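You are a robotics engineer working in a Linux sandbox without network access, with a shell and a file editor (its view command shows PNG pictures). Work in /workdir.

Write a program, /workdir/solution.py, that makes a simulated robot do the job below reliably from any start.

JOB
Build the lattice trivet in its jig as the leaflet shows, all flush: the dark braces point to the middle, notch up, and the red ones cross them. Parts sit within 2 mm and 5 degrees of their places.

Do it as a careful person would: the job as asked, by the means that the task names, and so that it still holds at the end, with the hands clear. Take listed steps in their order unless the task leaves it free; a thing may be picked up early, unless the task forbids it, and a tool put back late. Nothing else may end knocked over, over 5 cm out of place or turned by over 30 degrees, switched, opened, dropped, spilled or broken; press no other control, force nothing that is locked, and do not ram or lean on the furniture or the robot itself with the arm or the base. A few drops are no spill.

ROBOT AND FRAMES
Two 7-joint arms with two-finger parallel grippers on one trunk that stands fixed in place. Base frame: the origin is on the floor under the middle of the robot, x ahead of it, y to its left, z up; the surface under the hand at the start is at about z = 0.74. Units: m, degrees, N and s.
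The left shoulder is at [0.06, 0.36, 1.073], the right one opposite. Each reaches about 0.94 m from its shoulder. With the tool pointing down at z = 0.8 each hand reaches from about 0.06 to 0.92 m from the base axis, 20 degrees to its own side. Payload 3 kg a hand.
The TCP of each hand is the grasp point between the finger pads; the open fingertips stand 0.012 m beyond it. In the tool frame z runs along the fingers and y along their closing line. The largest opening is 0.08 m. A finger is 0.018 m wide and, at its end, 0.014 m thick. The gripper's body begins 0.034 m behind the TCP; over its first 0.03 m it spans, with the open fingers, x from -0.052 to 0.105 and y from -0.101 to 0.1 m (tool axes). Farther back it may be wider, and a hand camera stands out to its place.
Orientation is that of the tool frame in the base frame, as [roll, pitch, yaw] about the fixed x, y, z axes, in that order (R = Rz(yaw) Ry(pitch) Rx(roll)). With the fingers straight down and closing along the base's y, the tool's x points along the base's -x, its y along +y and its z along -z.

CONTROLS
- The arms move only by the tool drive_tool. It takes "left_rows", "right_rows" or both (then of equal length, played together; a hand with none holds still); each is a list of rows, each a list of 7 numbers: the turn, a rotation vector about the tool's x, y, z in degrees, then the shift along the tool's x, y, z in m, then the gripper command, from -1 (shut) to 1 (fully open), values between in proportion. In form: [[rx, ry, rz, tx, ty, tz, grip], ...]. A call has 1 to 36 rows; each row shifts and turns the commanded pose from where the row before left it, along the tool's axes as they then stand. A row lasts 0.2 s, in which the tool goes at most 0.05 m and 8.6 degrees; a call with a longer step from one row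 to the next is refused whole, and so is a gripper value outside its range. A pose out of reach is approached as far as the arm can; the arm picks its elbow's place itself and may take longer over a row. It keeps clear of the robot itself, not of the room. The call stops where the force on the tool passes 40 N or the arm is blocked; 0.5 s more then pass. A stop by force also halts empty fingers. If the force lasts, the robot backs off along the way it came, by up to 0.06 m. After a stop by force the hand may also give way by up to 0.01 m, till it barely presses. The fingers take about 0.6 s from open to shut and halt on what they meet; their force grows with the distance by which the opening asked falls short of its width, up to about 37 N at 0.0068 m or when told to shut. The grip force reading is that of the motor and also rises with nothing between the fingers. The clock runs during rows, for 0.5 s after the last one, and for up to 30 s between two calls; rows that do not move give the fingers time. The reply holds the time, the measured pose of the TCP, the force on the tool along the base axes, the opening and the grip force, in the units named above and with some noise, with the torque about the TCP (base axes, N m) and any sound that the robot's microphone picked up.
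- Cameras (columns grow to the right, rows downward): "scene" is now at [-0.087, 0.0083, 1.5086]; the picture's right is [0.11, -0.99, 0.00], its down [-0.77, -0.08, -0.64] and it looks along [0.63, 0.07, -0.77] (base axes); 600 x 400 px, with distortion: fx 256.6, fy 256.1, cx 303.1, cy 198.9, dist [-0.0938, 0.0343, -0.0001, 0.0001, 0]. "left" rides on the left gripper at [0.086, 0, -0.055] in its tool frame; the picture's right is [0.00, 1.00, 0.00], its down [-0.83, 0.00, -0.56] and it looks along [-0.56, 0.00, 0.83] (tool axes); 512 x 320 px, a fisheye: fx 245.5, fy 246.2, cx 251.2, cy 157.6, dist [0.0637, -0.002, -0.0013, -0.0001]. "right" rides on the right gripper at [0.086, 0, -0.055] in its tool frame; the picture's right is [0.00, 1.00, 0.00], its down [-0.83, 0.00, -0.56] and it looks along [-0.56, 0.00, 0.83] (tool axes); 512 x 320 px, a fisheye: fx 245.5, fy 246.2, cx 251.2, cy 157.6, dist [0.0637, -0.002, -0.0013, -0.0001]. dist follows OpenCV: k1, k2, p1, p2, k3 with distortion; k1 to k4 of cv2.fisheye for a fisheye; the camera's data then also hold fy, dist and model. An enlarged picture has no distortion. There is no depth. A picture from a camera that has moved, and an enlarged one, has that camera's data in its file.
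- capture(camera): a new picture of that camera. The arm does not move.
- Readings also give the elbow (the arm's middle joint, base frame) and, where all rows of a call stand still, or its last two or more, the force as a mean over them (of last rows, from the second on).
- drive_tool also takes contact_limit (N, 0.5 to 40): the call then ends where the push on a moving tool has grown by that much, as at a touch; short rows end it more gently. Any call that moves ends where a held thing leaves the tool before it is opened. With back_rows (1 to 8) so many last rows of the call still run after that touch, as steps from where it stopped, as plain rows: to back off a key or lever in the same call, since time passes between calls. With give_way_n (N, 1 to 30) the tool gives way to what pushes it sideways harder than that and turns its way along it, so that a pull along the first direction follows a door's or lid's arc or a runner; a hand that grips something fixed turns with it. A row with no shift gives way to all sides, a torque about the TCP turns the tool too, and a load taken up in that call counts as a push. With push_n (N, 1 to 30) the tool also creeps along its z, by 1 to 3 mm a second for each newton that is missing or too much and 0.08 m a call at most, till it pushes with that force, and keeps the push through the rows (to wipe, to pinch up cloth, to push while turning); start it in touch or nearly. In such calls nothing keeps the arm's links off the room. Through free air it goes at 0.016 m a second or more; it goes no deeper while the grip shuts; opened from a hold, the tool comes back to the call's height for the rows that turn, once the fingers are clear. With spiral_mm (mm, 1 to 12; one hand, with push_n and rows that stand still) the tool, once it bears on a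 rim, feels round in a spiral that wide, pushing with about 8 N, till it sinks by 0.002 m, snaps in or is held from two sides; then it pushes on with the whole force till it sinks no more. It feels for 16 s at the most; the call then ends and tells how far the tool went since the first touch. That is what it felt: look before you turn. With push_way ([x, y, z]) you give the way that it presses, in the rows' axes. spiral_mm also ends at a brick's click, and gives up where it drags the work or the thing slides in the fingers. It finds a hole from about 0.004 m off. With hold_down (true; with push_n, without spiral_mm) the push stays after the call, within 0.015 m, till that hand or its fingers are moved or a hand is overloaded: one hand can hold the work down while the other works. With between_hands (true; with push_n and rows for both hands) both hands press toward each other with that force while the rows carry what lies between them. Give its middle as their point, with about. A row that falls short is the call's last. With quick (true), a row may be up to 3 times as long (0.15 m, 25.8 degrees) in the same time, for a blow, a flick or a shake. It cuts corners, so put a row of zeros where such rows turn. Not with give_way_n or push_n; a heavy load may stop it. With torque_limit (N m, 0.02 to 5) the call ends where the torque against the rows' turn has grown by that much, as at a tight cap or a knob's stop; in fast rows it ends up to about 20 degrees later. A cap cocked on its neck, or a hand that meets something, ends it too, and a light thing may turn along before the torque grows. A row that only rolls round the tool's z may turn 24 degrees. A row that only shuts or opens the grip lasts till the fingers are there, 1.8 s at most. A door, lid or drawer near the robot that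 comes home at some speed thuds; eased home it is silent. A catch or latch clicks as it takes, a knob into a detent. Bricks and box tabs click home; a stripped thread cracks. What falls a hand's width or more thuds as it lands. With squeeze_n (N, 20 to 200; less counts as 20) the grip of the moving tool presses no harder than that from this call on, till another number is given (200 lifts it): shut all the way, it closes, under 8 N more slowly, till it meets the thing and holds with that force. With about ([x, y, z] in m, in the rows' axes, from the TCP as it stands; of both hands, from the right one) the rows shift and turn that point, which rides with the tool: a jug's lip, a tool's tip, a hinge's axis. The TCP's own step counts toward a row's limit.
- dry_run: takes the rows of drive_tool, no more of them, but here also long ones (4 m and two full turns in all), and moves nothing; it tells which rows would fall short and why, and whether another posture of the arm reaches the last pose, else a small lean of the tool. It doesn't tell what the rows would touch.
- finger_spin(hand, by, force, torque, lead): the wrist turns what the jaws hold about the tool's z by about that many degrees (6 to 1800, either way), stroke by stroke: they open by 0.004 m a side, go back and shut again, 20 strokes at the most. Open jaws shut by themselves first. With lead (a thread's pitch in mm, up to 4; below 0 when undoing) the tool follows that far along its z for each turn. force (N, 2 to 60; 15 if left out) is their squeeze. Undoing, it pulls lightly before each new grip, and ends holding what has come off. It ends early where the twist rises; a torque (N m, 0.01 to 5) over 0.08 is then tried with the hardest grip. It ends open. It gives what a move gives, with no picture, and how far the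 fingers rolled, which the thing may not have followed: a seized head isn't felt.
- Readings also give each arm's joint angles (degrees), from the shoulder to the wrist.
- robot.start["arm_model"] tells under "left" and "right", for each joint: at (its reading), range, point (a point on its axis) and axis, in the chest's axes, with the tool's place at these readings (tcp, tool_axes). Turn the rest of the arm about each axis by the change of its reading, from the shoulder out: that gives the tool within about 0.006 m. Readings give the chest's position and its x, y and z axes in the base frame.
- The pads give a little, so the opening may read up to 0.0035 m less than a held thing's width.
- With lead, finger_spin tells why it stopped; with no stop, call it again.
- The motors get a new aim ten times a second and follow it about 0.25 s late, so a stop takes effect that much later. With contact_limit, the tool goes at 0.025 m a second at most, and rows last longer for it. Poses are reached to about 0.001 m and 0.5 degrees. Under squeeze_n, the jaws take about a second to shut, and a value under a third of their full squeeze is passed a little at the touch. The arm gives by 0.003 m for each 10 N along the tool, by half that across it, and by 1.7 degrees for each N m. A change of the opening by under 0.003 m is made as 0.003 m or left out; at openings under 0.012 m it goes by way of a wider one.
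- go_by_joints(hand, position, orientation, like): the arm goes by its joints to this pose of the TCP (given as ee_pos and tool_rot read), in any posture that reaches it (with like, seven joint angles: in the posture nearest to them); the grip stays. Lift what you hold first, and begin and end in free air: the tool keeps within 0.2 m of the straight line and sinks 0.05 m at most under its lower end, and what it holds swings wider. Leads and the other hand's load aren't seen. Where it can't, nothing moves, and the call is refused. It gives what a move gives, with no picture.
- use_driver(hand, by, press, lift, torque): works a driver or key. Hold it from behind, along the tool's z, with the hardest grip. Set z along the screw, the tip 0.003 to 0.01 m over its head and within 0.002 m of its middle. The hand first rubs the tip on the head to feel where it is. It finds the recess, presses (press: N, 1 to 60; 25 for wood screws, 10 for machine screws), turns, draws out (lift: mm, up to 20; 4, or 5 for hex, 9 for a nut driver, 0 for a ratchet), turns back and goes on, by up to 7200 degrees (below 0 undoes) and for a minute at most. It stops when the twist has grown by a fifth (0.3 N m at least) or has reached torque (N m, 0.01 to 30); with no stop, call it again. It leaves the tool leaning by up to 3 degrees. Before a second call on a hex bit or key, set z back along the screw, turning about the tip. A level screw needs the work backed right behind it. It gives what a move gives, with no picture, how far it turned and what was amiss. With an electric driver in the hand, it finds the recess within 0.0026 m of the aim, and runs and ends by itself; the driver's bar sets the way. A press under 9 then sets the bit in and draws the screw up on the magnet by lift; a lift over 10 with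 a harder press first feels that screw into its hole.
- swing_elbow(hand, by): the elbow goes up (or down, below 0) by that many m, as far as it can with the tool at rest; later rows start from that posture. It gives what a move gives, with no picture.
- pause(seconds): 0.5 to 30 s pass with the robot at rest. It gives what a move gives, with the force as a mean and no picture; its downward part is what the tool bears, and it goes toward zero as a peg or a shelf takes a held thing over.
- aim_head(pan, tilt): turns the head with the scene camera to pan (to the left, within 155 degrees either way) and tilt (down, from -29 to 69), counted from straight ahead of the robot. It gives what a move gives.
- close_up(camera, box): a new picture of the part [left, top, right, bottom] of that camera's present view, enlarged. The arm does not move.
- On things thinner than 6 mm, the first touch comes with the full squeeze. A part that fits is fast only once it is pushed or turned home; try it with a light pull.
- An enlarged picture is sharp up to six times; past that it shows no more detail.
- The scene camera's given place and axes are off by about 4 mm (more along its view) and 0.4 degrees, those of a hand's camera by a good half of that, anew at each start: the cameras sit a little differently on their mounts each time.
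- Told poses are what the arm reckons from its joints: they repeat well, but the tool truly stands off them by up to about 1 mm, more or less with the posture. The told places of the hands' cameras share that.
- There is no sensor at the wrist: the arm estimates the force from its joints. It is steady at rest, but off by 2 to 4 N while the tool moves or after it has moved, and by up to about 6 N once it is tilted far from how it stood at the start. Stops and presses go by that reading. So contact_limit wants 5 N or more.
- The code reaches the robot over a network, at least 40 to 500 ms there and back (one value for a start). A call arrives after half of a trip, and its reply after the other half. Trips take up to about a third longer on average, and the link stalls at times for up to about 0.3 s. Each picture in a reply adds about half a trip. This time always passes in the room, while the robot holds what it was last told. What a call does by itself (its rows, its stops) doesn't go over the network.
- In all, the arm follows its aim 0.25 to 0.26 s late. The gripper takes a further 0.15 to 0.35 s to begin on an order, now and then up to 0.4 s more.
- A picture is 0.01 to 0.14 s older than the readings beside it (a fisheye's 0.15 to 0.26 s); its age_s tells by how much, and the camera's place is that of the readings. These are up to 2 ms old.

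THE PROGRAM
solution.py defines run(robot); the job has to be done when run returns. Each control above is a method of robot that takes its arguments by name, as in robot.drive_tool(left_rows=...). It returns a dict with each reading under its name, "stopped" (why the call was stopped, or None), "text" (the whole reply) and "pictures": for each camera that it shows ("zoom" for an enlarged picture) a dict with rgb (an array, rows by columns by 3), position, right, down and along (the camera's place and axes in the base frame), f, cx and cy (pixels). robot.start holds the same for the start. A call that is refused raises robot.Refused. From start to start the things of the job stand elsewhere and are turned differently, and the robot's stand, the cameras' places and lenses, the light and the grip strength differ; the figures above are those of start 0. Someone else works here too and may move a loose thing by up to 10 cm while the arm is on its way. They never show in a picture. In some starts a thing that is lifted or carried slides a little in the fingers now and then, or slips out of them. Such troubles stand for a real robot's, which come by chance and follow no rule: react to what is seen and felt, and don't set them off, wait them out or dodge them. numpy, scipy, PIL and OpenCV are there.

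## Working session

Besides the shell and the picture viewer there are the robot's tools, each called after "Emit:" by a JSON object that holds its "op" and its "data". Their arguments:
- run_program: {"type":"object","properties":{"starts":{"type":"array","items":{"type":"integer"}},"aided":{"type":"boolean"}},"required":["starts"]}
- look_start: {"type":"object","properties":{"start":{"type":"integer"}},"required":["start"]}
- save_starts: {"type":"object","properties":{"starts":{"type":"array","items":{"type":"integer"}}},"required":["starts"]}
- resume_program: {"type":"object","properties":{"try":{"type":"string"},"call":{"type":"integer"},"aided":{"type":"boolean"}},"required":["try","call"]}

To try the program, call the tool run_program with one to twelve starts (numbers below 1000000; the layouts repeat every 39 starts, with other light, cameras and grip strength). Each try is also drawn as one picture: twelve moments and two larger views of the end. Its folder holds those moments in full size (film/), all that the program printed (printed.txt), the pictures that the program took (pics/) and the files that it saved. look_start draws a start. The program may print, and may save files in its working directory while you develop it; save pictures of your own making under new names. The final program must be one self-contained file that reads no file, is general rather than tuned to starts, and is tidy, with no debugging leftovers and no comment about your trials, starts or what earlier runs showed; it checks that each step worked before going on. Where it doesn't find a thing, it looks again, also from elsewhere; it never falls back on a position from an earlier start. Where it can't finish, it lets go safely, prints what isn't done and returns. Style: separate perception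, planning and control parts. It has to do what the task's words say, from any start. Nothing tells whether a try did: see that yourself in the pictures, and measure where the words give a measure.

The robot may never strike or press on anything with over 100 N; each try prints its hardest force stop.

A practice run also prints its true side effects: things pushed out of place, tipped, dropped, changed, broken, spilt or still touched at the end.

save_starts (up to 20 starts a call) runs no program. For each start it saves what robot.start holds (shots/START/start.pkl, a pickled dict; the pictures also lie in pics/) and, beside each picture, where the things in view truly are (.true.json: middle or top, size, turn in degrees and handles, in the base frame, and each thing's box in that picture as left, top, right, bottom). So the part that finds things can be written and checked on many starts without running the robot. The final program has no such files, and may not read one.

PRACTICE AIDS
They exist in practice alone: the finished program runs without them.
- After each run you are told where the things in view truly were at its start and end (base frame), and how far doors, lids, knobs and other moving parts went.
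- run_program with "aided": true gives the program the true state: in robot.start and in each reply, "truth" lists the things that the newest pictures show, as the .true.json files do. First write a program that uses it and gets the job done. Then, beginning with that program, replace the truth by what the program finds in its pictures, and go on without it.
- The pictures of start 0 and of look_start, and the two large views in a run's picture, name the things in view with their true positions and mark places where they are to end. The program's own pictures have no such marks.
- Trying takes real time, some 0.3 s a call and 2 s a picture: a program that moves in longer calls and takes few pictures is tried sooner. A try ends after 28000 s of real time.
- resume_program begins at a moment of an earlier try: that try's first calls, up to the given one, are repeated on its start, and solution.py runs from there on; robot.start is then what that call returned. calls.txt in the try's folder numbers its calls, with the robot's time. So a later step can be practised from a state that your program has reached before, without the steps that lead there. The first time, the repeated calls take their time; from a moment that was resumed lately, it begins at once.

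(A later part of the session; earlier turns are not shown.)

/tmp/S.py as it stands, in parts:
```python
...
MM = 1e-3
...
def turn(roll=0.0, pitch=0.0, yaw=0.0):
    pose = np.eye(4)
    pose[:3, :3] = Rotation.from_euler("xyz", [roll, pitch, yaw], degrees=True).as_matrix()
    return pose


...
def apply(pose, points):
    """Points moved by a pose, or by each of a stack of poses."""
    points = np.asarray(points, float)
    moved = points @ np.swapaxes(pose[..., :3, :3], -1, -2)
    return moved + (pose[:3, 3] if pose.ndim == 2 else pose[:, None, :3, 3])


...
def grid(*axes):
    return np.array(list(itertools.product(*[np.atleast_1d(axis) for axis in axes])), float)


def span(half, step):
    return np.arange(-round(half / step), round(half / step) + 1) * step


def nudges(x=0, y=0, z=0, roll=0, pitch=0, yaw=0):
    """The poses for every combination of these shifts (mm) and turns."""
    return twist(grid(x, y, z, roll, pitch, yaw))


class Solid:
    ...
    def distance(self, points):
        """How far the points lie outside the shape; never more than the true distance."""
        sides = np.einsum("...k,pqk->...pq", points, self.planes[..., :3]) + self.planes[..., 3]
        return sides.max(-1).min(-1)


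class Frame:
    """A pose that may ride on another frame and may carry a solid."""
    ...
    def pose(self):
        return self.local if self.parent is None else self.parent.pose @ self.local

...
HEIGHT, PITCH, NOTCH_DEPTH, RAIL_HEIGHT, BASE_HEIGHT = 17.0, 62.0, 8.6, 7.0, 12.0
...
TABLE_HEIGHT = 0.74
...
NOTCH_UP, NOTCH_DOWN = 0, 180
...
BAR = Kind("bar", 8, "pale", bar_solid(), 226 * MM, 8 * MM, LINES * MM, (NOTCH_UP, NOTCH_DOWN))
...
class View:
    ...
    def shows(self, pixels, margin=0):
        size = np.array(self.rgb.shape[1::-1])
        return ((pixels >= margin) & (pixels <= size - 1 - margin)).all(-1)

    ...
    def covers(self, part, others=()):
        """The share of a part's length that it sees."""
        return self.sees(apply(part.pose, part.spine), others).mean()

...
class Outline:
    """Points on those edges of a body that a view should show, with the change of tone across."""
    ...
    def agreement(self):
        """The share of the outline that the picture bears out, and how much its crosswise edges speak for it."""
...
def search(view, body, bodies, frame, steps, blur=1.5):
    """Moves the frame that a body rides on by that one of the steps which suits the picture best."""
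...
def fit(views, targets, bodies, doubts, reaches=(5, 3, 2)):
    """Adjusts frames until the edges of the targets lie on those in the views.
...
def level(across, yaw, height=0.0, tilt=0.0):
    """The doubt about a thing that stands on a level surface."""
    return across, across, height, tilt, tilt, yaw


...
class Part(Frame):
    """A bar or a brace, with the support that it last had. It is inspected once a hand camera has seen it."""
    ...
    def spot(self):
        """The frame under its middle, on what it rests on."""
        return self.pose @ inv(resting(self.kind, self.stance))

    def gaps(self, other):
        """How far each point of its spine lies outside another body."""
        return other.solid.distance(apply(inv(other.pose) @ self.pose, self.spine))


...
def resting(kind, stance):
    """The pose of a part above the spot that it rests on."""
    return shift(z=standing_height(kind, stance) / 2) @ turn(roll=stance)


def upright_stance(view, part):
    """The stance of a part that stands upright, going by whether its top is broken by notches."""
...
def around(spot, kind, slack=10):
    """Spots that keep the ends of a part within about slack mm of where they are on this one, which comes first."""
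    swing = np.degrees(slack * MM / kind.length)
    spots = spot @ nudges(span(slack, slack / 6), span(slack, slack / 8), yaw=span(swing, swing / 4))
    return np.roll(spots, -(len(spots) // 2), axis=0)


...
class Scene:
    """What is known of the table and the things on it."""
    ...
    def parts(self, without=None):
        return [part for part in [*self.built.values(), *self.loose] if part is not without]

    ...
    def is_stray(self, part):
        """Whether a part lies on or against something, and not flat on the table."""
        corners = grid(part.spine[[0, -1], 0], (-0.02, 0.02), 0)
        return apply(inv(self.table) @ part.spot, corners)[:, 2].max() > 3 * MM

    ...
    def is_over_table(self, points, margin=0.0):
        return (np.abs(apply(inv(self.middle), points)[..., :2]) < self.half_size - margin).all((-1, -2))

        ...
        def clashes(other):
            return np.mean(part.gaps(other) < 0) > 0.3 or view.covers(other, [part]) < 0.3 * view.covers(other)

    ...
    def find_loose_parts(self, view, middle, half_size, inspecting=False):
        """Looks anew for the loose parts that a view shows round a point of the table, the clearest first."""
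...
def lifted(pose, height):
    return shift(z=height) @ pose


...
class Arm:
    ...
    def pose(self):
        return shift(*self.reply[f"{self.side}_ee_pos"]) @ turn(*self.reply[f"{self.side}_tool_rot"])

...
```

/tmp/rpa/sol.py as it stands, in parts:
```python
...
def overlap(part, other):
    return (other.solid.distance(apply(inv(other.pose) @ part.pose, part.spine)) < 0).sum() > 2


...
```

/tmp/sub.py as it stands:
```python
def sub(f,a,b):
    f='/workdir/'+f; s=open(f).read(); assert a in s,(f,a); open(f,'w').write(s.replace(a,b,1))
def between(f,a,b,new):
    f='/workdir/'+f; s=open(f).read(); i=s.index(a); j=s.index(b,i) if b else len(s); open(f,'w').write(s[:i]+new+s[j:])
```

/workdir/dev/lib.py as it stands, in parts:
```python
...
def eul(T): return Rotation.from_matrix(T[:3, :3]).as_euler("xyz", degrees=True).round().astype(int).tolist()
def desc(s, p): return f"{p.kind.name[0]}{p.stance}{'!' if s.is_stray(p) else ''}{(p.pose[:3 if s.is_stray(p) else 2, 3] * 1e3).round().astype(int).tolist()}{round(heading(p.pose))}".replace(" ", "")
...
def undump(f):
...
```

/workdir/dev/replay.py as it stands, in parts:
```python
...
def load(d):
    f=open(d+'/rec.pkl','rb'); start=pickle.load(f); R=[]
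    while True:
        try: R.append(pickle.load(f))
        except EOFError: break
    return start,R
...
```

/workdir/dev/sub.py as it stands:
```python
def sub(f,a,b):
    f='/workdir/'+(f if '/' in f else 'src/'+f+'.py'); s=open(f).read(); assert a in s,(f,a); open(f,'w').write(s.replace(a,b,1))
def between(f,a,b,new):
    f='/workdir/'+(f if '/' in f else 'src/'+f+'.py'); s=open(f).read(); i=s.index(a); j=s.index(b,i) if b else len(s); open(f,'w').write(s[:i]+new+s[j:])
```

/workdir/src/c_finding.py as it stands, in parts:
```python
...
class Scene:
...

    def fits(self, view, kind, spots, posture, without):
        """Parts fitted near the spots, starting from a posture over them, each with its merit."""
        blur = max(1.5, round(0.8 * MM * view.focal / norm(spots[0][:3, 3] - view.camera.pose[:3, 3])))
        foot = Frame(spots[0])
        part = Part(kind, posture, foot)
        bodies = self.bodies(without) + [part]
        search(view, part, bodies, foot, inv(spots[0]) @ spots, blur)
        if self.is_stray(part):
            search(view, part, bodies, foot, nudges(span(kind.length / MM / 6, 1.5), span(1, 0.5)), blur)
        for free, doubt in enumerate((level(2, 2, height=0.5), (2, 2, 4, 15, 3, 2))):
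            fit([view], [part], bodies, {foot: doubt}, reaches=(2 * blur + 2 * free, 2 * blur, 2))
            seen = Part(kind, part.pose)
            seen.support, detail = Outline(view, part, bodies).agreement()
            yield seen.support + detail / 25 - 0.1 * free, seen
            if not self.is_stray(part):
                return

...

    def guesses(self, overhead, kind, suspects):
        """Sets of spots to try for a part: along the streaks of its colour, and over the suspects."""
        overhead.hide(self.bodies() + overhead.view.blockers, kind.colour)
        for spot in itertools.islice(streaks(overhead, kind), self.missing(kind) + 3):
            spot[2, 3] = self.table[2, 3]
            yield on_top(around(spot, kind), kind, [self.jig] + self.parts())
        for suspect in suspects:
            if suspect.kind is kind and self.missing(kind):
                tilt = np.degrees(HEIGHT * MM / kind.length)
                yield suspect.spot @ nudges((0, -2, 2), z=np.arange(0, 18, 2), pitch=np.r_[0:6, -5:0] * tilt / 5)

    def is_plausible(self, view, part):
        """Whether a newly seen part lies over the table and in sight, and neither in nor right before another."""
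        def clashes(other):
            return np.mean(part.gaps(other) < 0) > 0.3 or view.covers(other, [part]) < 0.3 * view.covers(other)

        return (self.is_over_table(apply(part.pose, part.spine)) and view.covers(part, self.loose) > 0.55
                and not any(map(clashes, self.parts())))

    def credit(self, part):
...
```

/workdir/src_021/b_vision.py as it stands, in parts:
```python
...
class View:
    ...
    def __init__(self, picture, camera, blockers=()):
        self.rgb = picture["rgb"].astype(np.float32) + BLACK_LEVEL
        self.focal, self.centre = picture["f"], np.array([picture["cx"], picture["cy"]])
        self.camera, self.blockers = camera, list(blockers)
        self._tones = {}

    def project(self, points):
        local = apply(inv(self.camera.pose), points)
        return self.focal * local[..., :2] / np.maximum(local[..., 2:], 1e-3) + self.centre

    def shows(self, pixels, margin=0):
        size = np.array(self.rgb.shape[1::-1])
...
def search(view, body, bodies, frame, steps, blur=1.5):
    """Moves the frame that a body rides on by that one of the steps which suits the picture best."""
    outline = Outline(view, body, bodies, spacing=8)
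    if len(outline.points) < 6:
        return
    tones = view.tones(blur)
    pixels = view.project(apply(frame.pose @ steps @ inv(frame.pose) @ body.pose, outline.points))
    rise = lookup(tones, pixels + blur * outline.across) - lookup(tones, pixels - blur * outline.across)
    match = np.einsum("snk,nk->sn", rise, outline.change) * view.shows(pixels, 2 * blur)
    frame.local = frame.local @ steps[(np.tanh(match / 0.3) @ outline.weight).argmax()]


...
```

```bash
cd /workdir && cat src/e_control.py; cat dev/evalstray.py dev/one.py dev/lib.py
```

```text
# ------------------------------------------------------------------------------------------------
# Control: one arm, and the head
# ------------------------------------------------------------------------------------------------

TOUCH = 7


class Setback(Exception):
    """A step did not go as planned; the table has to be looked at again."""


class Arm:
    """Moves one hand through poses and takes pictures with its camera."""

    FIELD_OF_VIEW = 37
    REST_JOINTS = [-60, 15, 0, 120, 0, 45, 0]

    def __init__(self, robot, side):
        self.robot, self.side = robot, side
        self.reply, self.asked_opening, self.load = robot.start, WIDE_OPEN, None
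        self.aim = shift(*robot.start[f"{side}_ee_pos"])
        self.aim[:3, :3] = Rotation.from_matrix(np.transpose(robot.start["arm_model"][side]["tool_axes"])).as_matrix()
        picture = robot.start["pictures"][side]
        self.told_mount = inv(self.aim) @ camera_pose(picture)
        self.mount = Frame(self.told_mount)
        angle = np.radians(self.FIELD_OF_VIEW)
        radius = picture["f"] * angle * (1 + picture["dist"][0] * angle ** 2)
        self.box = [round(picture[middle] + sign * radius) for sign in (-1, 1) for middle in ("cx", "cy")]
        self.box = np.clip(self.box, 0, picture["rgb"].shape[1::-1] * 2).tolist()
        self.rest = shift(0.35, 0.86 * SIDES[side], 0.93) @ turn(180, 0, -120 * SIDES[side])
        self.goal = self.rest

    @property
    def pose(self):
        return shift(*self.reply[f"{self.side}_ee_pos"]) @ turn(*self.reply[f"{self.side}_tool_rot"])

    @property
    def opening(self):
        return self.reply[f"{self.side}_grip_width"]

    @property
    def points(self):
        """Points that cover the hand and what it holds."""
        if self.load:
            return loaded_points(self.load.kind, self.load.local)
        return hand_points(max(self.opening, self.asked_opening))

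    @property
    def is_resting(self):
        return norm((self.aim - self.rest)[:3, 3]) < 0.01

    @property
    def is_wound(self):
        """Whether the elbow has wandered so far that a joint may soon run into its end."""
        joints = self.reply[f"{self.side}_joint angles"]
        return joints[1] < 0 or abs(joints[2]) > 35

    @property
    def is_turned_over(self):
        """Whether the wrist stands the wrong way round, where it can hardly move."""
        return abs(self.reply[f"{self.side}_joint angles"][4]) > 125

    def unwind(self, height=0.0):
        """Goes to rest, or to a height over it, by the joints; the elbow ends up and the wrist straight."""
        goal = lifted(self.rest, height)
        try:
            self.reply = self.robot.go_by_joints(hand=self.side, position=goal[:3, 3].tolist(),
                                                 orientation=[180, 0, heading(goal)], like=self.REST_JOINTS)
            self.catch_up(goal)
        except self.robot.Refused:
            self.move(goal)

    def drive(self, poses, **options):
        """Drives through the poses, a row each; says whether it got to the end without a stop."""
        grip = float(np.clip(2 * self.asked_opening / WIDE_OPEN - 1, -1, 1))
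        for first in range(0, len(poses), 36):
            chain = [self.aim, *poses[first:first + 36]]
            steps = [untwist(inv(a) @ b) for a, b in zip(chain, chain[1:])]
            rows = [[*step[3:].tolist(), *(step[:3] * MM).tolist(), grip] for step in steps]
            try:
                self.reply = self.robot.drive_tool(**{f"{self.side}_rows": rows}, **options)
            except self.robot.Refused as refusal:
                raise Setback(f"the {self.side} arm refused a move") from refusal
            stopped = self.reply["stopped"] or "stopped" in self.reply["text"]
            self.aim = chain[-1]
            if stopped:
                self.catch_up(min(chain, key=lambda pose: norm(untwist(inv(pose) @ self.pose))))
            if self.load and (self.opening < 0.003 or "left the tool" in self.reply["text"]):
                kind, self.load = self.load.kind, None
                raise Setback(f"a {kind.name} is not in the {self.side} hand")
            if stopped:
                return False
        return True

    def catch_up(self, aim):
        """Takes the tool's place as its aim; its turn too, unless that is as near to aim as the arm gets."""
        pose = self.pose
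        if norm(untwist(inv(aim) @ pose)[3:]) < 1:
            pose[:3, :3] = aim[:3, :3]
        self.aim = pose

    def follow(self, path):
        """Moves along a path through free air."""
        self.goal = path[-1]
        if not self.drive([*path, self.goal]):
            raise Setback(f"the {self.side} hand was stopped on its way")
        for _ in range(3):
            if self.is_off(self.goal, 2, 1):
                self.catch_up(self.aim)
                self.drive(sweep(self.side, self.aim, self.goal))
        if self.is_off(self.goal, 6, 3):
            self.catch_up(self.aim)
            raise Setback(f"the {self.side} hand fell short")

    def is_off(self, goal, millimetres, degrees):
        miss = untwist(inv(self.pose) @ goal)
        return norm(miss[:3]) > millimetres or norm(miss[3:]) > degrees

    def move(self, goal):
        self.follow(sweep(self.side, self.aim, goal))

    def land(self, goal, slack):
        """Brings the tool to within slack (mm and degrees) of a nearby goal.

        The arm rounds off small steps, so each try is a hop.
        """
        for _ in range(8):
            miss = untwist(inv(self.pose) @ goal)
            off = np.abs(miss) > slack
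            if not off.any():
                return
            aim = self.aim @ twist(miss * off)
            run_up = lifted(aim @ twist(-np.sign(miss) * off * (2.5, 2.5, 0, 1.2, 1.2, 1.2)), 0.005)
            if not self.drive([*sweep(self.side, self.aim, run_up), aim, aim]):
                raise Setback(f"the {self.side} hand met something")

    def feel(self, step, force=TOUCH, stride=3 * MM):
        """Shifts the tool slowly by a step; says whether it met something on the way."""
        shares = np.linspace(0, 1, int(norm(step) / stride) + 2)[1:]
        return not self.drive([shift(*share * np.asarray(step)) @ self.aim for share in shares], contact_limit=force)

    def lower(self, depth, force=TOUCH, stride=3 * MM):
        return self.feel((0, 0, -depth), force, stride)

    def rub(self, poses, force):
        """Goes through the poses while it presses down."""
        self.drive(poses, push_n=force, push_way=(-self.aim[2, :3]).tolist())
        self.catch_up(self.aim)

    def set_opening(self, opening):
        self.asked_opening = opening
        self.drive([self.aim])

    def grip(self, kind, hold):
        """Shuts the fingers on a part that is to lie at hold."""
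        wide = self.asked_opening
        self.set_opening(0)
        if not -4 * MM < self.opening - held_width(kind, hold) < 2 * MM:
            self.set_opening(wide)
            raise Setback(f"the {self.side} fingers did not close on a {kind.name}")
        self.load = Part(kind, hold)

    def release(self, play):
        width, self.load = held_width(self.load.kind, self.load.local), None
        self.set_opening(width + play)

    def look(self):
        """A view, and the frame of the tool in it; that frame's own pose is the error of the readings."""
        picture = self.robot.close_up(camera=self.side, box=self.box)["pictures"]["zoom"]
        tool = Frame(np.eye(4), Frame(self.pose))
        fingers = Frame(np.eye(4), tool, fingers_solid(self.opening))
        return View(picture, Frame(self.mount.local, tool), [fingers]), tool


class Head:
    """Takes a sharp picture of all that the arms can reach."""

    REACHED = grid((0.26, 1.1), (-0.72, 0.8), 0.74)

    def __init__(self, robot):
        self.robot, self.mount_error = robot, np.eye(4)

    def look(self, pan):
        self.robot.aim_head(pan=pan, tilt=48)
        whole = self.robot.capture(camera="scene")["pictures"]["scene"]
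        pixels = View(whole, Frame(camera_pose(whole))).project(self.REACHED)
        size = np.array(whole["rgb"].shape[1::-1])
        low, high = np.maximum(pixels.min(0), 0), np.minimum(pixels.max(0), size)
        tile = (high - low) / (3, 2)
        boxes = [np.clip([low + index * tile - 3, low + (index + 1) * tile + 3], 0, size)
                 for index in grid(range(3), range(2))]
        picture = stitch([self.robot.close_up(camera="scene", box=box.round().astype(int).ravel().tolist())
                          ["pictures"]["zoom"] for box in boxes])
        return View(picture, Frame(self.mount_error, Frame(camera_pose(picture))))
import sys; sys.path.insert(0,'/workdir/dev')
import os; os.environ['OPENBLAS_NUM_THREADS']='1'
from lib import *
from multiprocessing import Pool
cv2.setNumThreads(1)
which=sys.argv[1]
for a in sys.argv[2:]: exec(a,S.__dict__)
def one(item):
    f,head,tag,truth=item; d,s,v=undump(f); t0=time.time(); name=f[14:].replace('_start','/').replace('_survey.pkl','').replace('.pkl','')
    if tag=='inspect':
        p=s.loose[d['index']]; found=[s.settle(v,p.kind,around(p.spot,p.kind),[p.stance],without=p)]
        if found[0].support<SEEN: found=[]
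    else:
        old=list(s.loose); s.find_loose_parts(v,*d['args']); found=[p for p in s.loose if p not in old or v.covers(p)>.9]
    bad=[]; hit=[]; n=0
    for p in found:
        e,yaw,tilt,t=terr(p,truth); tol=12 if head else 3.5
        if norm(e)<20: hit.append(t)
        n+=s.is_stray(p)
        if norm(e)>20: bad.append(('phantom',desc(s,p),round(p.support,2)))
        elif norm(e)>tol or (not head and abs(tilt)>20): bad.append(('off',desc(s,p),round(p.support,2),e.round().tolist(),round(tilt)))
    if tag!='inspect':
        for t in truth:
            c=np.array(t['centre']); k=next((k for k in KINDS if t['name'].endswith(k.name)),None)
            if k and t not in hit and not any(b.kind is k and norm(b.pose[:3,3]-c)<.003 for b in s.built.values()):
                p=Part(k,shift(*c)@turn(yaw=t['yaw']))
                if v.covers(p)>.9: bad.append(('missed',t['name'],t['centre'],t['yaw'],t['tilt']))
    elif not found: bad.append(('lost',))
    return name,bad,n,time.time()-t0
items=[i for i in pickle.load(open('/workdir/dev/strays.pkl','rb')) if (which=='head')==i[1]]
with Pool(2) as P: res=P.map(one,items,1)
from collections import Counter
print(len(res),'views',sum(r[2] for r in res),'strays',Counter(b[0] for r in res for b in r[1]),'mean time',np.mean([r[3] for r in res]).round(1))
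open('/tmp/ev.txt','w').write('\n'.join(f'{r[0]} {b}'.replace('np.float64','') for r in res for b in r[1])+'\n')
import sys; sys.path.insert(0,'/workdir/dev')
from lib import *
T={i[0]:i for i in pickle.load(open('/workdir/dev/strays.pkl','rb'))}
ims=[]
for a in sys.argv[1:]:
    r,st,n=a.split('/'); f=glob.glob(f'/workdir/runs/{r}_start{st}/{n}*.pkl')[0]; d,s,v=undump(f); truth=T[f][3] if f in T else []
    if d['tag']=='inspect':
        p=s.loose[d['index']]; print(a,'was',desc(s,p),eul(p.spot)); found=[s.settle(v,p.kind,around(p.spot,p.kind),[p.stance],without=p)]; s.loose.remove(p); s.loose+=found
    else:
        s.find_loose_parts(v,*d['args']); found=s.loose
    print(a,[(desc(s,p),eul(p.spot),round(float(p.support),2)) for p in found if s.is_stray(p)],[(t['name'],t['centre'],t['yaw'],t['tilt']) for t in truth if t['centre'][2]>.762])
    im=overlay(v,found,s.bodies(),1)
    ims.append(cv2.resize(im,None,fx=460/im.shape[0],fy=460/im.shape[0],interpolation=cv2.INTER_AREA))
montage(ims,3,'/tmp/m.png')
import glob,pickle,types,sys,time,json
import numpy as np,cv2
from PIL import Image
def source(): return ''.join(open(f).read() for f in sorted(glob.glob('/workdir/src/[a-y]_*.py')))
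open('/tmp/S.py','w').write(source()); sys.path.insert(0,'/tmp')
import S
from S import *
np.set_printoptions(precision=3,suppress=True,linewidth=200)
def overlay(view,targets,bodies,scale=2,gain=1.3):
    im=np.clip((view.rgb-S.BLACK_LEVEL)*gain,0,255).astype(np.uint8); im=cv2.resize(im,None,fx=scale,fy=scale,interpolation=cv2.INTER_CUBIC)
    for t in targets:
        o=Outline(view,t,bodies)
        if not len(o.points): continue
        off,cl=o.measure(2.0)
        for p,a,c in zip(o.pixels(),off,cl):
            col=(0,255,0) if abs(a)<.7 and c>.3 else (255,255,0) if abs(a)<1.5 and c>.3 else (255,0,255)
            q=((p+.5)*scale-.5)*16; cv2.circle(im,(int(q[0]),int(q[1])),14,col,-1,cv2.LINE_AA,4)
    return im
def montage(ims,cols,out):
    h=max(i.shape[0] for i in ims);w=max(i.shape[1] for i in ims); W=np.zeros((h*((len(ims)+cols-1)//cols),w*cols,3),np.uint8)
    for k,i in enumerate(ims):
        if i.ndim==2: i=np.dstack([i]*3)
        W[(k//cols)*h:(k//cols)*h+i.shape[0],(k%cols)*w:(k%cols)*w+i.shape[1]]=i
    Image.fromarray(W).save(out)
STARTS=[1,2,3,5,6,7,8,11,12,13,18,19]
def collected(s): return pickle.load(open(f'/workdir/runs/006_start{s}/log.pkl','rb'))['log']
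import re
def scene_from(run, which=0, built=0):
    """Scene from the which-th head survey of a run's log, with the first `built` places filled."""
    L=open(run+'/dev.txt').read()
    J=twist(np.mean([np.array(m.split(),float) for m in re.findall(r'CAL .* jig \[(.*?)\]',L)],0))
    s=Scene(Frame(J,solid=JIG)); line=[l for l in L.split('\n') if l.startswith('SURVEY head')][which]
    x,y,a=map(float,re.search(r'leaflet \[(.*?)\]',line).group(1).split())
    s.leaflet=Frame(s.table@shift(x*MM,y*MM)@turn(yaw=a),solid=LEAFLET)
    s.wall=Frame(s.table@shift(1.075-J[0,3]),solid=WALL); s.middle=shift(0.68,0.03,s.table[2,3]); s.half_size=np.array([.36,.62])
    for k,st,x,y,a in re.findall(r'([bdr])(\d+)\[(-?\d+),(-?\d+)\](-?\d+)',line):
        kind={'b':BAR,'d':DARK,'r':RED}[k]; s.loose.append(Part(kind,shift(int(x)*MM,int(y)*MM,s.table[2,3])@turn(yaw=int(a))@resting(kind,int(st))))
    s.built={p.name:Part(p.kind,p.pose,s.lattice) for p in leaflet_steps()[:built]}
    return s
def eul(T): return Rotation.from_matrix(T[:3, :3]).as_euler("xyz", degrees=True).round().astype(int).tolist()
def desc(s, p): return f"{p.kind.name[0]}{p.stance}{'!' if s.is_stray(p) else ''}{(p.pose[:3 if s.is_stray(p) else 2, 3] * 1e3).round().astype(int).tolist()}{round(heading(p.pose))}".replace(" ", "")
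KN={k.name:k for k in KINDS}
def undump(f):
    d=pickle.load(open(f,'rb'))
    s=Scene(Frame(d['jig'],solid=JIG)); s.lattice.local=d['lattice']; s.leaflet=Frame(d['leaflet'],solid=LEAFLET); s.wall=Frame(d['wall'],solid=WALL)
    s.middle,s.half_size=d['middle'],d['half']; P={p.name:p for p in leaflet_steps()}
    s.built={n:Part(P[n].kind,P[n].pose,s.lattice) for n in d['built']}
    for k,pose,ins,sup in d['loose']:
        p=Part(KN[k],pose); p.inspected,p.support=ins,sup; s.loose.append(p)
    s.awaited=d['awaited'] and Part(KN[d['awaited'][0]],d['awaited'][1])
    v=View(dict(rgb=d['rgb'],f=d['f'],cx=d['c'][0],cy=d['c'][1]),Frame(d['cam']),[Frame(p,solid=fingers_solid(o)) for p,o in d['blockers']])
    return d,s,v
def terr(p,truth):
    c=[t for t in truth if t['name'].endswith(p.kind.name)]
    if not c: return np.array([99,99,99.]),99,99,None
    t=min(c,key=lambda t:norm(np.array(t['centre'])-p.pose[:3,3]))
    return apply(inv(p.pose),t['centre'])*1e3,(t['yaw']-heading(p.pose)+90)%180-90,t['tilt']-np.degrees(np.arccos(np.clip(p.pose[2,2],-1,1))),t
```

```bash
cd /workdir && cat /tmp/ev.txt; cat dev/sub.py; python3 - <<'E'
import pickle
I=pickle.load(open('/workdir/dev/strays.pkl','rb'))
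print(len(I), sum(i[1] for i in I))
E
```

```text
023/40/s0470_inspect ('lost',)
023/42/s0116 ('missed', 'dark brace', [0.727, -0.255, 0.748], -78.0, 0)
023/42/s0189 ('missed', 'dark brace', [0.687, -0.257, 0.748], -89.0, 0)
023/42/s0456 ('phantom', 'b180![618,-149,747]-1', (1.0))
023/42/s0456 ('missed', 'lattice bar', [0.532, -0.013, 0.764], 90.0, 2)
023/44/s0504 ('off', 'd90![808,-10,774]25', (0.77), [-2.0, -3.0, 1.0], -8)
023/79/s0065 ('off', 'b0[663,179]-2', (0.67), [1.0, 14.0, 0.0], 180)
023/79/s0072_inspect ('lost',)
023/79/s0373 ('off', 'b180[796,292]-1', (0.97), [5.0, -1.0, -1.0], 0)
023/82/s0830_inspect ('off', 'r180![620,-29,766]-45', (0.58), [-7.0, 1.0, -5.0], 29)
023/82/s0832_inspect ('off', 'r180![613,-26,765]-41', (0.77), [0.0, 2.0, -5.0], -7)
023/82/s0834_inspect ('lost',)
023/83/s0039_inspect ('lost',)
023/83/s0569 ('off', 'b180![727,38,778]0', (0.99), [-2.0, -0.0, 9.0], 0)
023/83/s0583 ('off', 'b180![728,38,778]0', (0.96), [-3.0, 0.0, 9.0], 0)
023/83/s1186 ('off', 'b180![728,42,778]0', (0.97), [-3.0, -1.0, 9.0], 0)
023/83/s1351 ('phantom', 'b180![705,42,778]0', (0.89))
023/83/s1411_inspect ('off', 'b180![704,42,770]0', (0.81), [-10.0, 8.0, 10.0], -179)
023/83/s1458 ('off', 'b180![725,39,778]0', (0.97), [-0.0, -2.0, 9.0], 0)
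023/83/s1458 ('missed', 'lattice bar', [0.735, 0.25, 0.749], 0.0, 180)
def sub(f,a,b):
    f='/workdir/'+(f if '/' in f else 'src/'+f+'.py'); s=open(f).read(); assert a in s,(f,a); open(f,'w').write(s.replace(a,b,1))
def between(f,a,b,new):
    f='/workdir/'+(f if '/' in f else 'src/'+f+'.py'); s=open(f).read(); i=s.index(a); j=s.index(b,i) if b else len(s); open(f,'w').write(s[:i]+new+s[j:])
246 101
```

```bash
cd /workdir && python3 - <<'E'
exec(open('/workdir/dev/sub.py').read())
sub('b_vision','''    match = np.einsum("snk,nk->sn", rise, outline.change) * view.shows(pixels, 2 * blur)
    frame.local = frame.local @ steps[(np.tanh(match / 0.3) @ outline.weight).argmax()]
''','''    weight = outline.weight * view.shows(pixels, 2 * blur)
    match = (np.tanh(np.einsum("snk,nk->sn", rise, outline.change) / 0.3) * weight).sum(1)
    frame.local = frame.local @ steps[(match / np.maximum(weight.sum(1), 0.7 * outline.weight.sum())).argmax()]
''')
between('c_finding','    def fits(self','    def guesses','''    def overlap(self, part, without=None):
        """The share of a part that would lie inside the other things."""
        points = grid(span(part.kind.length / 2, MM), 0, (-5 * MM, 5 * MM))
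        points = apply(part.pose, points[part.solid.distance(points) < -1.5 * MM])
        return np.any([body.solid.distance(apply(inv(body.pose), points)) < 0
                       for body in self.bodies(without)], axis=0).mean()

    def fits(self, view, kind, spots, posture, without, odds=0.0):
        """Parts fitted near the spots, starting from a posture over them, each with its merit."""
        blur = max(1.5, round(0.8 * MM * view.focal / norm(spots[0][:3, 3] - view.camera.pose[:3, 3])))
        foot = Frame(spots[0])
        part = Part(kind, posture, foot)
        bodies = self.bodies(without) + [part]
        search(view, part, bodies, foot, inv(spots[0]) @ spots, blur)
        if self.is_stray(part):
            search(view, part, bodies, foot, nudges(span(kind.length / MM / 6, 1.5), span(1, 0.5)), blur)
        for free, doubt in enumerate((level(2, 2, height=0.5), (2, 2, 4, 15, 3, 2))):
            fit([view], [part], bodies, {foot: doubt}, reaches=(2 * blur + 2 * free, 2 * blur, 2))
            seen = Part(kind, part.pose)
            seen.support, detail = Outline(view, part, bodies).agreement()
            yield seen.support + detail / 25 + odds - 0.1 * free - 3 * self.overlap(seen, without), seen
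            if not self.is_stray(part):
                return

    def settle(self, view, kind, spots, likely, without=None):
        """The part, near one of the spots and in any stance, that suits the picture best."""
        def ranked():
            return [seen for merit, seen in sorted(tries, key=lambda each: -each[0] - 0.08 * (each[1].stance in likely))]

        tries = []
        for stance in (NOTCH_UP, NOTCH_DOWN, 90, 270):
            tries += self.fits(view, kind, spots, resting(kind, stance), without)
        # On other things a part may also hang by its notches, slope the other way or lean.
        best = ranked()[0]
        if view.is_close and self.is_stray(best):
            spots, standing = around(best.spot, kind, slack=5), resting(kind, best.stance)
            tries += self.fits(view, kind, spots, lifted(resting(kind, NOTCH_DOWN), -NOTCH_DEPTH * MM), without, 0.05)
            slope = np.degrees(np.arcsin(best.pose[2, 0]))
            for height, pitch in grid((0, -4 * MM), (slope, 2 * slope)) if abs(slope) > 3 else ():
                tries += self.fits(view, kind, spots, lifted(standing, height) @ inv(standing) @ turn(pitch=pitch) @ standing, without)
            for stance in range(45, 360, 90):
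                tries += self.fits(view, kind, spots, resting(kind, stance), without, -0.1)
        best = ranked()[0]
        stance = best.stance if best.stance % 180 else upright_stance(view, best)
        return next((seen for seen in ranked() if seen.stance == stance), best)

''')
sub('c_finding','''            return np.mean(part.gaps(other) < 0) > 0.3 or view.covers(other, [part]) < 0.3 * view.covers(other)

        return (self.is_over_table(apply(part.pose, part.spine)) and view.covers(part, self.loose) > 0.55
                and not any(map(clashes, self.parts())))
''','''            return view.covers(other, [part]) < 0.3 * view.covers(other)

        return (self.is_over_table(apply(part.pose, part.spine)) and view.covers(part, self.loose) > 0.55
                and self.overlap(part) < 0.25 and not any(map(hides, self.parts())))
''')
sub('c_finding','def clashes(other)','def hides(other)')
sub('b_vision','''        self._tones = {}

''','''        self._tones = {}

    @property
    def is_close(self):
        return self.camera.pose[2, 3] < TABLE_HEIGHT + 0.5

''')
E
time python3 dev/one.py 023/82/s0830 023/82/s0832 023/82/s0834 023/83/s0569 023/83/s1351 023/42/s0456
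```

```text
023/82/s0830 was r180![614,-27,771]-47 [0, 11, -47]
023/82/s0830 [('r180![627,-42,780]-46', [-2, 16, -46], 0.65)] [('red brace', [0.613, -0.027, 0.77], -45.0, 167)]
023/82/s0832 was r180![620,-29,766]-45 [42, 9, -45]
023/82/s0832 [('r180![615,-26,767]-44', [33, -5, -44], 0.79)] [('red brace', [0.613, -0.027, 0.77], -45.0, 167)]
023/82/s0834 was r180![613,-26,765]-41 [-3, 6, -41]
023/82/s0834 [('r180![610,-28,762]-50', [-4, 0, -50], 0.47)] [('red brace', [0.613, -0.027, 0.77], -45.0, 167)]
023/83/s0569 [('b180![725,38,769]0', [0, 0, 0], 0.99)] [('lattice bar', [0.725, 0.038, 0.769], 0.0, 180)]
023/83/s1351 [('b180![705,42,778]0', [0, 0, 0], 0.89)] [('lattice bar', [0.725, 0.042, 0.769], 0.0, 180)]
023/42/s0456 [('b0![532,-12,764]-90', [0, 1, -90], 0.93)] [('lattice bar', [0.532, -0.013, 0.764], 90.0, 2)]
real	0m32.912s
user	0m35.205s
sys	0m0.436s
```

View /tmp/m.png

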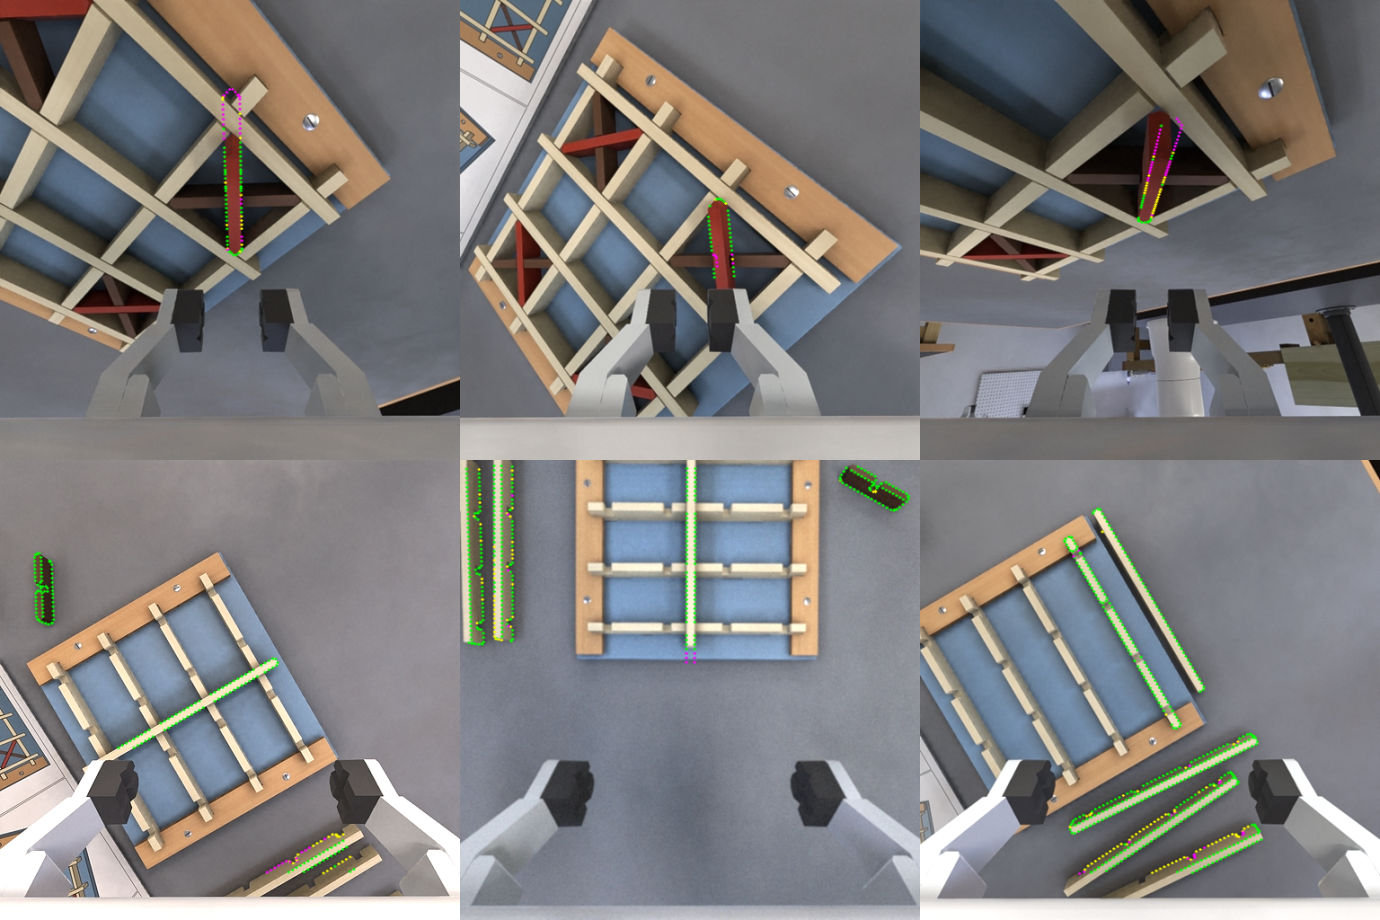

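```bash
cd /workdir && python3 - <<'E'
exec(open('/workdir/dev/sub.py').read())
sub('c_finding','''            slope = np.degrees(np.arcsin(best.pose[2, 0]))
            for height, pitch in grid((0, -4 * MM), (slope, 2 * slope)) if abs(slope) > 3 else ():
                tries += self.fits(view, kind, spots, lifted(standing, height) @ inv(standing) @ turn(pitch=pitch) @ standing, without)
''','')
sub('c_finding','''            spots, standing = around(best.spot, kind, slack=5), resting(kind, best.stance)
''','''            spots = around(best.spot, kind, slack=5)
''')
sub('c_finding','''    return np.roll(spots, -(len(spots) // 2), axis=0)
''','''    spots, slope = np.roll(spots, -(len(spots) // 2), axis=0), np.degrees(np.arcsin(spot[2, 0]))
    return np.vstack([spots, spots @ turn(pitch=2 * slope)]) if abs(slope) > 3 else spots
''')
E
cat > /tmp/t.py <<'E'
import sys; sys.path.insert(0,'/workdir/dev')
from lib import *
of=Scene.fits
def f(self,view,kind,spots,posture,without,odds=0):
    r=list(of(self,view,kind,spots,posture,without,odds))
    if kind is K: print('   ',[(round(m,2),round(p.support,2),desc(self,p),eul(p.spot)) for m,p in r])
    return r
Scene.fits=f
for a in sys.argv[1:]:
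    r,st,n=a.split('/'); fn=glob.glob(f'/workdir/runs/{r}_start{st}/{n}*.pkl')[0]; d,s,v=undump(fn); print(a)
    if d['tag']=='inspect':
        p=s.loose[d['index']]; K=p.kind; s.settle(v,p.kind,around(p.spot,p.kind),[p.stance],without=p)
    else:
        K=BAR; s.find_loose_parts(v,*d['args'])
E
python3 /tmp/t.py 023/82/s0830 023/83/s1351 | sed 's/np.float64//g' | grep -e '!' -e '^023' | head -40
```

```text
023/82/s0830
    [((0.87), (0.71), 'r0![613,-28,770]-44', [0, -11, -44]), ((0.74), (0.71), 'r0![613,-29,772]-44', [-1, -16, -44])]
    [((0.57), (0.6), 'r180![615,-29,770]-47', [0, -11, -47]), ((0.96), (0.82), 'r180![615,-28,772]-47', [0, -16, -47])]
    [((0.08), (0.5), 'r90![606,-26,766]-47', [0, -11, -47]), ((-0.17), (0.44), 'r90![606,-26,766]-47', [3, -11, -47])]
    [((-0.11), (0.41), 'r270![612,-20,766]-44', [2, -11, -44]), ((-0.05), (0.44), 'r270![612,-20,769]-44', [9, -8, -44])]
    [((0.27), (0.62), 'r180![613,-26,763]-47', [0, -16, -47]), ((0.95), (0.79), 'r180![614,-28,771]-47', [0, -16, -47])]
    [((0.27), (0.41), 'r90![611,-31,772]-47', [-45, -16, -47]), ((0.03), (0.2), 'r0![613,-30,773]-47', [34, -15, -47])]
    [((0.16), (0.4), 'r180![615,-35,773]-47', [-45, -16, -47]), ((0.29), (0.49), 'r180![616,-35,773]-47', [-33, -13, -47])]
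    [((0.0), (0.36), 'r270![607,-26,770]-47', [-45, -16, -47]), ((0.23), (0.35), 'r270![607,-27,774]-47', [-42, -10, -47])]
    [((0.03), (0.35), 'r270![613,-22,770]-44', [45, -16, -44]), ((0.02), (0.3), 'r270![613,-21,773]-44', [44, -12, -44])]
023/83/s1351
    [((0.68), (0.72), 'b0![699,42,778]0', [0, 0, 0]), ((0.62), (0.75), 'b0![698,42,783]0', [0, 0, 0])]
    [((0.89), (0.89), 'b180![705,42,778]0', [0, 0, 0]), ((0.8), (0.9), 'b180![705,42,781]0', [0, 0, 0])]
    [((0.22), (0.36), 'b90![700,46,773]0', [0, 0, 0]), ((0.04), (0.28), 'b90![701,46,774]0', [-5, 0, 0])]
    [((0.42), (0.49), 'b270![723,38,773]0', [0, 0, 0]), ((0.22), (0.38), 'b270![723,37,773]0', [4, 0, 0])]
    [((0.68), (0.85), 'b180![707,42,769]0', [0, 0, 0]), ((0.61), (0.88), 'b180![707,42,774]0', [-1, 0, 0])]
    [((0.15), (0.29), 'b90![727,37,778]0', [-45, 0, 0]), ((-0.03), (0.26), 'b0![727,38,777]0', [38, 4, 0])]
    [((0.08), (0.27), 'b180![732,37,778]0', [-45, 0, 0]), ((-0.03), (0.29), 'b180![732,37,772]0', [-44, 3, 0])]
    [((0.45), (0.56), 'b180![723,37,778]0', [45, 0, 0]), ((0.33), (0.54), 'b180![723,37,778]0', [44, 0, 0])]
    [((0.14), (0.29), 'b270![725,46,778]0', [45, 0, 0]), ((0.14), (0.32), 'b270![725,47,776]-1', [26, 0, -1])]
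    [((0.12), (0.31), 'b0![688,-83,768]0', [0, 0, 0]), ((-0.02), (0.26), 'b0![688,-82,768]0', [5, 0, 0])]
    [((-0.07), (0.05), 'b180![758,-104,756]-2', [0, 5, -2]), ((-0.12), (0.07), 'b180![758,-104,756]-3', [3, 5, -3])]
    [((-0.05), (0.33), 'b90![717,-83,763]0', [0, 0, 0]), ((0.1), (0.34), 'b90![717,-84,762]0', [15, 0, 0])]
    [((-1.28), (0.06), 'b180![717,-81,759]-2', [0, 0, -2]), ((-1.38), (0.06), 'b180![717,-81,759]-3', [-2, 0, -3])]
    [((-0.14), (0.36), 'b90![721,-80,768]0', [-45, 0, 0]), ((-0.44), (0.1), 'b90![722,-80,766]0', [-44, 1, 0])]
    [((-0.15), (0.12), 'b180![718,-74,768]-1', [-45, 0, -1]), ((-0.32), (0.15), 'b90![718,-72,767]-1', [38, -1, -1])]
    [((0.08), (0.35), 'b180![717,-81,768]0', [45, 0, 0]), ((-0.19), (0.1), 'b270![719,-82,767]0', [-26, -1, 0])]
    [((0.2), (0.35), 'b270![716,-84,768]0', [45, 0, 0]), ((0.13), (0.37), 'b0![716,-85,765]0', [-44, 0, 0])]
    [((0.26), (0.34), 'b0![717,153,768]0', [0, 0, 0]), ((0.16), (0.34), 'b0![717,153,769]0', [2, 0, 0])]
    [((0.32), (0.32), 'b180![719,153,768]0', [0, 0, 0]), ((0.26), (0.33), 'b180![719,153,770]-1', [2, -2, -1])]
    [((0.04), (0.18), 'b90![699,153,763]0', [0, 0, 0]), ((0.11), (0.25), 'b90![697,153,762]0', [-4, 0, 0])]
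    [((0.21), (0.34), 'b270![718,153,763]0', [0, 0, 0]), ((0.08), (0.33), 'b270![718,153,763]0', [-5, 0, 0])]
    [((-1.14), (0.07), 'b180![717,151,759]2', [0, 0, 2]), ((-1.34), (0.05), 'b180![717,150,758]0', [6, 1, 0])]
    [((0.16), (0.34), 'b90![715,153,768]0', [-45, 0, 0]), ((0.11), (0.36), 'b0![716,155,765]0', [44, 0, 0])]
    [((0.14), (0.37), 'b180![718,151,768]0', [-45, 0, 0]), ((0.11), (0.4), 'b90![718,152,767]0', [33, 0, 0])]
    [((0.24), (0.43), 'b180![709,153,768]0', [45, 0, 0]), ((0.34), (0.55), 'b180![715,153,770]2', [45, 4, 2])]
    [((-0.11), (0.4), 'b270![722,151,768]0', [45, 0, 0]), ((-0.27), (0.27), 'b270![722,151,765]0', [38, 0, 0])]
    [((0.12), (0.31), 'b0![688,-83,768]0', [0, 0, 0]), ((-0.02), (0.26), 'b0![688,-82,768]0', [5, 0, 0])]
    [((-0.07), (0.05), 'b180![758,-104,756]-2', [0, 5, -2]), ((-0.12), (0.07), 'b180![758,-104,756]-3', [3, 5, -3])]
    [((-0.05), (0.33), 'b90![717,-83,763]0', [0, 0, 0]), ((0.1), (0.34), 'b90![717,-84,762]0', [15, 0, 0])]
```

```bash
cd /workdir && python3 - <<'E'
exec(open('/workdir/dev/sub.py').read())
sub('c_finding','''            search(view, part, bodies, foot, nudges(span(kind.length / MM / 6, 1.5), span(1, 0.5)), blur)
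''','''            search(view, part, [part], foot, nudges(span(kind.length / MM / 6, 1.5), span(1, 0.5)), blur)
''')
E
python3 /tmp/t.py 023/83/s1351 | sed 's/np.float64//g' | grep -e '!' -e '^023' | head -6; timeout 560 python3 dev/one.py 023/82/s0830 023/83/s1411
```

```text
023/83/s1351
    [((0.64), (0.72), 'b0![733,42,778]0', [0, 0, 0]), ((0.58), (0.76), 'b0![732,42,783]0', [1, 0, 0])]
    [((0.88), (0.89), 'b180![741,42,778]0', [0, 0, 0]), ((0.77), (0.89), 'b180![741,42,781]0', [0, 1, 0])]
    [((0.42), (0.48), 'b90![723,46,773]0', [0, 0, 0]), ((-0.01), (0.15), 'b90![723,46,773]0', [-5, 0, 0])]
    [((0.42), (0.49), 'b270![723,38,773]0', [0, 0, 0]), ((0.22), (0.38), 'b270![723,37,773]0', [4, 0, 0])]
    [((1.02), (0.92), 'b180![725,42,769]0', [0, 0, 0]), ((0.94), (0.95), 'b180![724,42,774]0', [-2, 0, 0])]
023/82/s0830 was r180![614,-27,771]-47 [0, 11, -47]
023/82/s0830 [('r180![615,-28,772]-47', [0, -16, -47], 0.82)] [('red brace', [0.613, -0.027, 0.77], -45.0, 167)]
023/83/s1411 was b180![705,41,782]0 [0, 4, 0]
023/83/s1411 [('b180![721,42,768]0', [-1, -1, 0], 0.99)] [('lattice bar', [0.725, 0.042, 0.769], 0.0, 180)]
```

```bash
cd /workdir && python3 dev/evalstray.py hand && cat /tmp/ev.txt
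```

```text
145 views 89 strays Counter({'phantom': 19, 'missed': 16, 'off': 12, 'lost': 3}) mean time 6.7
023/40/s0246 ('phantom', 'b180![644,57,764]90', (0.7))
023/40/s0246 ('missed', 'lattice bar', [0.644, 0.033, 0.764], -90.0, 3)
023/40/s0271 ('phantom', 'b180![644,8,765]90', (0.76))
023/40/s0271 ('missed', 'lattice bar', [0.644, 0.033, 0.764], -90.0, 2)
023/40/s0470_inspect ('lost',)
023/42/s0116 ('missed', 'dark brace', [0.727, -0.255, 0.748], -78.0, 0)
023/42/s0118_inspect ('phantom', 'b180![603,-69,767]90', (0.9))
023/42/s0169 ('off', 'b180![593,-29,761]90', (0.8), [16.0, 0.0, -3.0], -176)
023/42/s0189 ('phantom', 'b180![592,12,765]-89', (0.8))
023/42/s0189 ('missed', 'dark brace', [0.687, -0.257, 0.748], -89.0, 0)
023/42/s0189 ('missed', 'lattice bar', [0.592, -0.012, 0.764], -89.0, 2)
023/42/s0191 ('phantom', 'b180![591,11,765]-89', (0.79))
023/42/s0191 ('missed', 'lattice bar', [0.592, -0.012, 0.764], -89.0, 2)
023/42/s0435 ('off', 'b180![533,-30,758]90', (0.79), [17.0, -1.0, -6.0], -177)
023/42/s0456 ('phantom', 'b180![532,11,764]-90', (0.8))
023/42/s0456 ('missed', 'lattice bar', [0.532, -0.013, 0.764], 90.0, 2)
023/44/s0504 ('off', 'd90![808,-10,774]25', (0.77), [-2.0, -3.0, 1.0], -8)
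023/46/s0126 ('phantom', 'b180![818,58,764]90', (0.78))
023/46/s0126 ('missed', 'lattice bar', [0.818, 0.033, 0.764], -90.0, 2)
023/46/s0159 ('phantom', 'b180![818,7,765]90', (0.77))
023/46/s0159 ('missed', 'lattice bar', [0.818, 0.032, 0.764], -90.0, 2)
023/46/s0420 ('phantom', 'b180![694,11,764]90', (0.78))
023/46/s0420 ('missed', 'lattice bar', [0.694, 0.037, 0.764], -90.0, 2)
023/46/s0442 ('phantom', 'b180![694,61,765]90', (0.81))
023/46/s0442 ('missed', 'lattice bar', [0.694, 0.037, 0.764], -90.0, 2)
023/46/s0444_inspect ('phantom', 'b180![694,65,766]90', (0.96))
023/78/s0703 ('off', 'r180![563,198,770]45', (0.91), [-3.0, 1.0, 10.0], 12)
023/79/s0065 ('off', 'b0[663,179]-2', (0.67), [1.0, 14.0, 0.0], 180)
023/79/s0072_inspect ('lost',)
023/79/s0102 ('off', 'b270![771,-1,759]-89', (0.78), [-0.0, -1.0, 2.0], 25)
023/79/s0621 ('off', 'b180![675,65,769]0', (0.97), [0.0, -1.0, 4.0], 1)
023/81/s0064_inspect ('phantom', 'b180![715,-55,765]-89', (0.93))
023/81/s0540 ('phantom', 'b180![532,7,763]90', (0.71))
023/81/s0540 ('missed', 'lattice bar', [0.532, -0.018, 0.764], 90.0, 3)
023/81/s0546_inspect ('phantom', 'b180![532,-43,764]90', (0.95))
023/81/s0617 ('off', 'b180![516,-30,759]-90', (0.91), [-16.0, 0.0, -8.0], -180)
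023/82/s0834_inspect ('off', 'r180![608,-22,766]-49', (0.56), [7.0, -1.0, -4.0], -7)
023/83/s0039_inspect ('lost',)
023/83/s0136 ('phantom', 'b180![755,11,759]90', (0.63))
023/83/s0136 ('missed', 'lattice bar', [0.756, 0.035, 0.764], 90.0, 3)
023/83/s0138 ('phantom', 'b180![757,57,761]90', (0.61))
023/83/s0138 ('missed', 'lattice bar', [0.756, 0.035, 0.764], 90.0, 3)
023/83/s0140 ('phantom', 'b180![729,153,768]0', (0.57))
023/83/s0175 ('off', 'b180![751,20,761]88', (0.73), [15.0, -0.0, -3.0], -171)
023/83/s0336 ('off', 'b180![628,21,763]-88', (0.83), [-17.0, 1.0, -1.0], -176)
023/83/s0342_inspect ('phantom', 'b180![626,65,766]-88', (0.96))
023/83/s1186 ('phantom', 'b180![747,42,778]0', (0.97))
023/83/s1186 ('missed', 'lattice bar', [0.725, 0.043, 0.769], 0.0, 180)
023/83/s1411_inspect ('off', 'b180![721,42,768]0', (0.99), [4.0, 0.0, -1.0], 1)
023/83/s1458 ('missed', 'lattice bar', [0.735, 0.25, 0.749], 0.0, 180)
```

```bash
cd /workdir && python3 - <<'E'
exec(open('/workdir/dev/sub.py').read())
sub('c_finding','''search(view, part, [part], foot, nudges(span(kind''','''search(view, part, bodies, foot, nudges(span(kind''')
E
python3 dev/evalstray.py hand && cat /tmp/ev.txt
```

```text
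145 views 87 strays Counter({'off': 7, 'lost': 4, 'missed': 3, 'phantom': 1}) mean time 6.4
023/40/s0470_inspect ('lost',)
023/42/s0116 ('missed', 'dark brace', [0.727, -0.255, 0.748], -78.0, 0)
023/42/s0189 ('missed', 'dark brace', [0.687, -0.257, 0.748], -89.0, 0)
023/44/s0504 ('off', 'd90![808,-10,774]25', (0.77), [-2.0, -3.0, 1.0], -8)
023/78/s0703 ('off', 'r180![564,199,774]46', (0.88), [-5.0, 1.0, 13.0], 12)
023/79/s0065 ('off', 'b0[663,179]-2', (0.67), [1.0, 14.0, 0.0], 180)
023/79/s0072_inspect ('lost',)
023/82/s0832_inspect ('off', 'r180![615,-27,767]-41', (0.68), [-2.0, -0.0, -3.0], 20)
023/82/s0834_inspect ('lost',)
023/83/s0039_inspect ('lost',)
023/83/s0583 ('off', 'b180![728,38,778]0', (0.96), [-3.0, 0.0, 9.0], 0)
023/83/s1186 ('off', 'b180![728,42,778]0', (0.97), [-3.0, -1.0, 9.0], 0)
023/83/s1351 ('phantom', 'b180![705,42,778]0', (0.89))
023/83/s1411_inspect ('off', 'b180![716,42,772]0', (0.9), [9.0, 0.0, 4.0], 4)
023/83/s1458 ('missed', 'lattice bar', [0.735, 0.25, 0.749], 0.0, 180)
```

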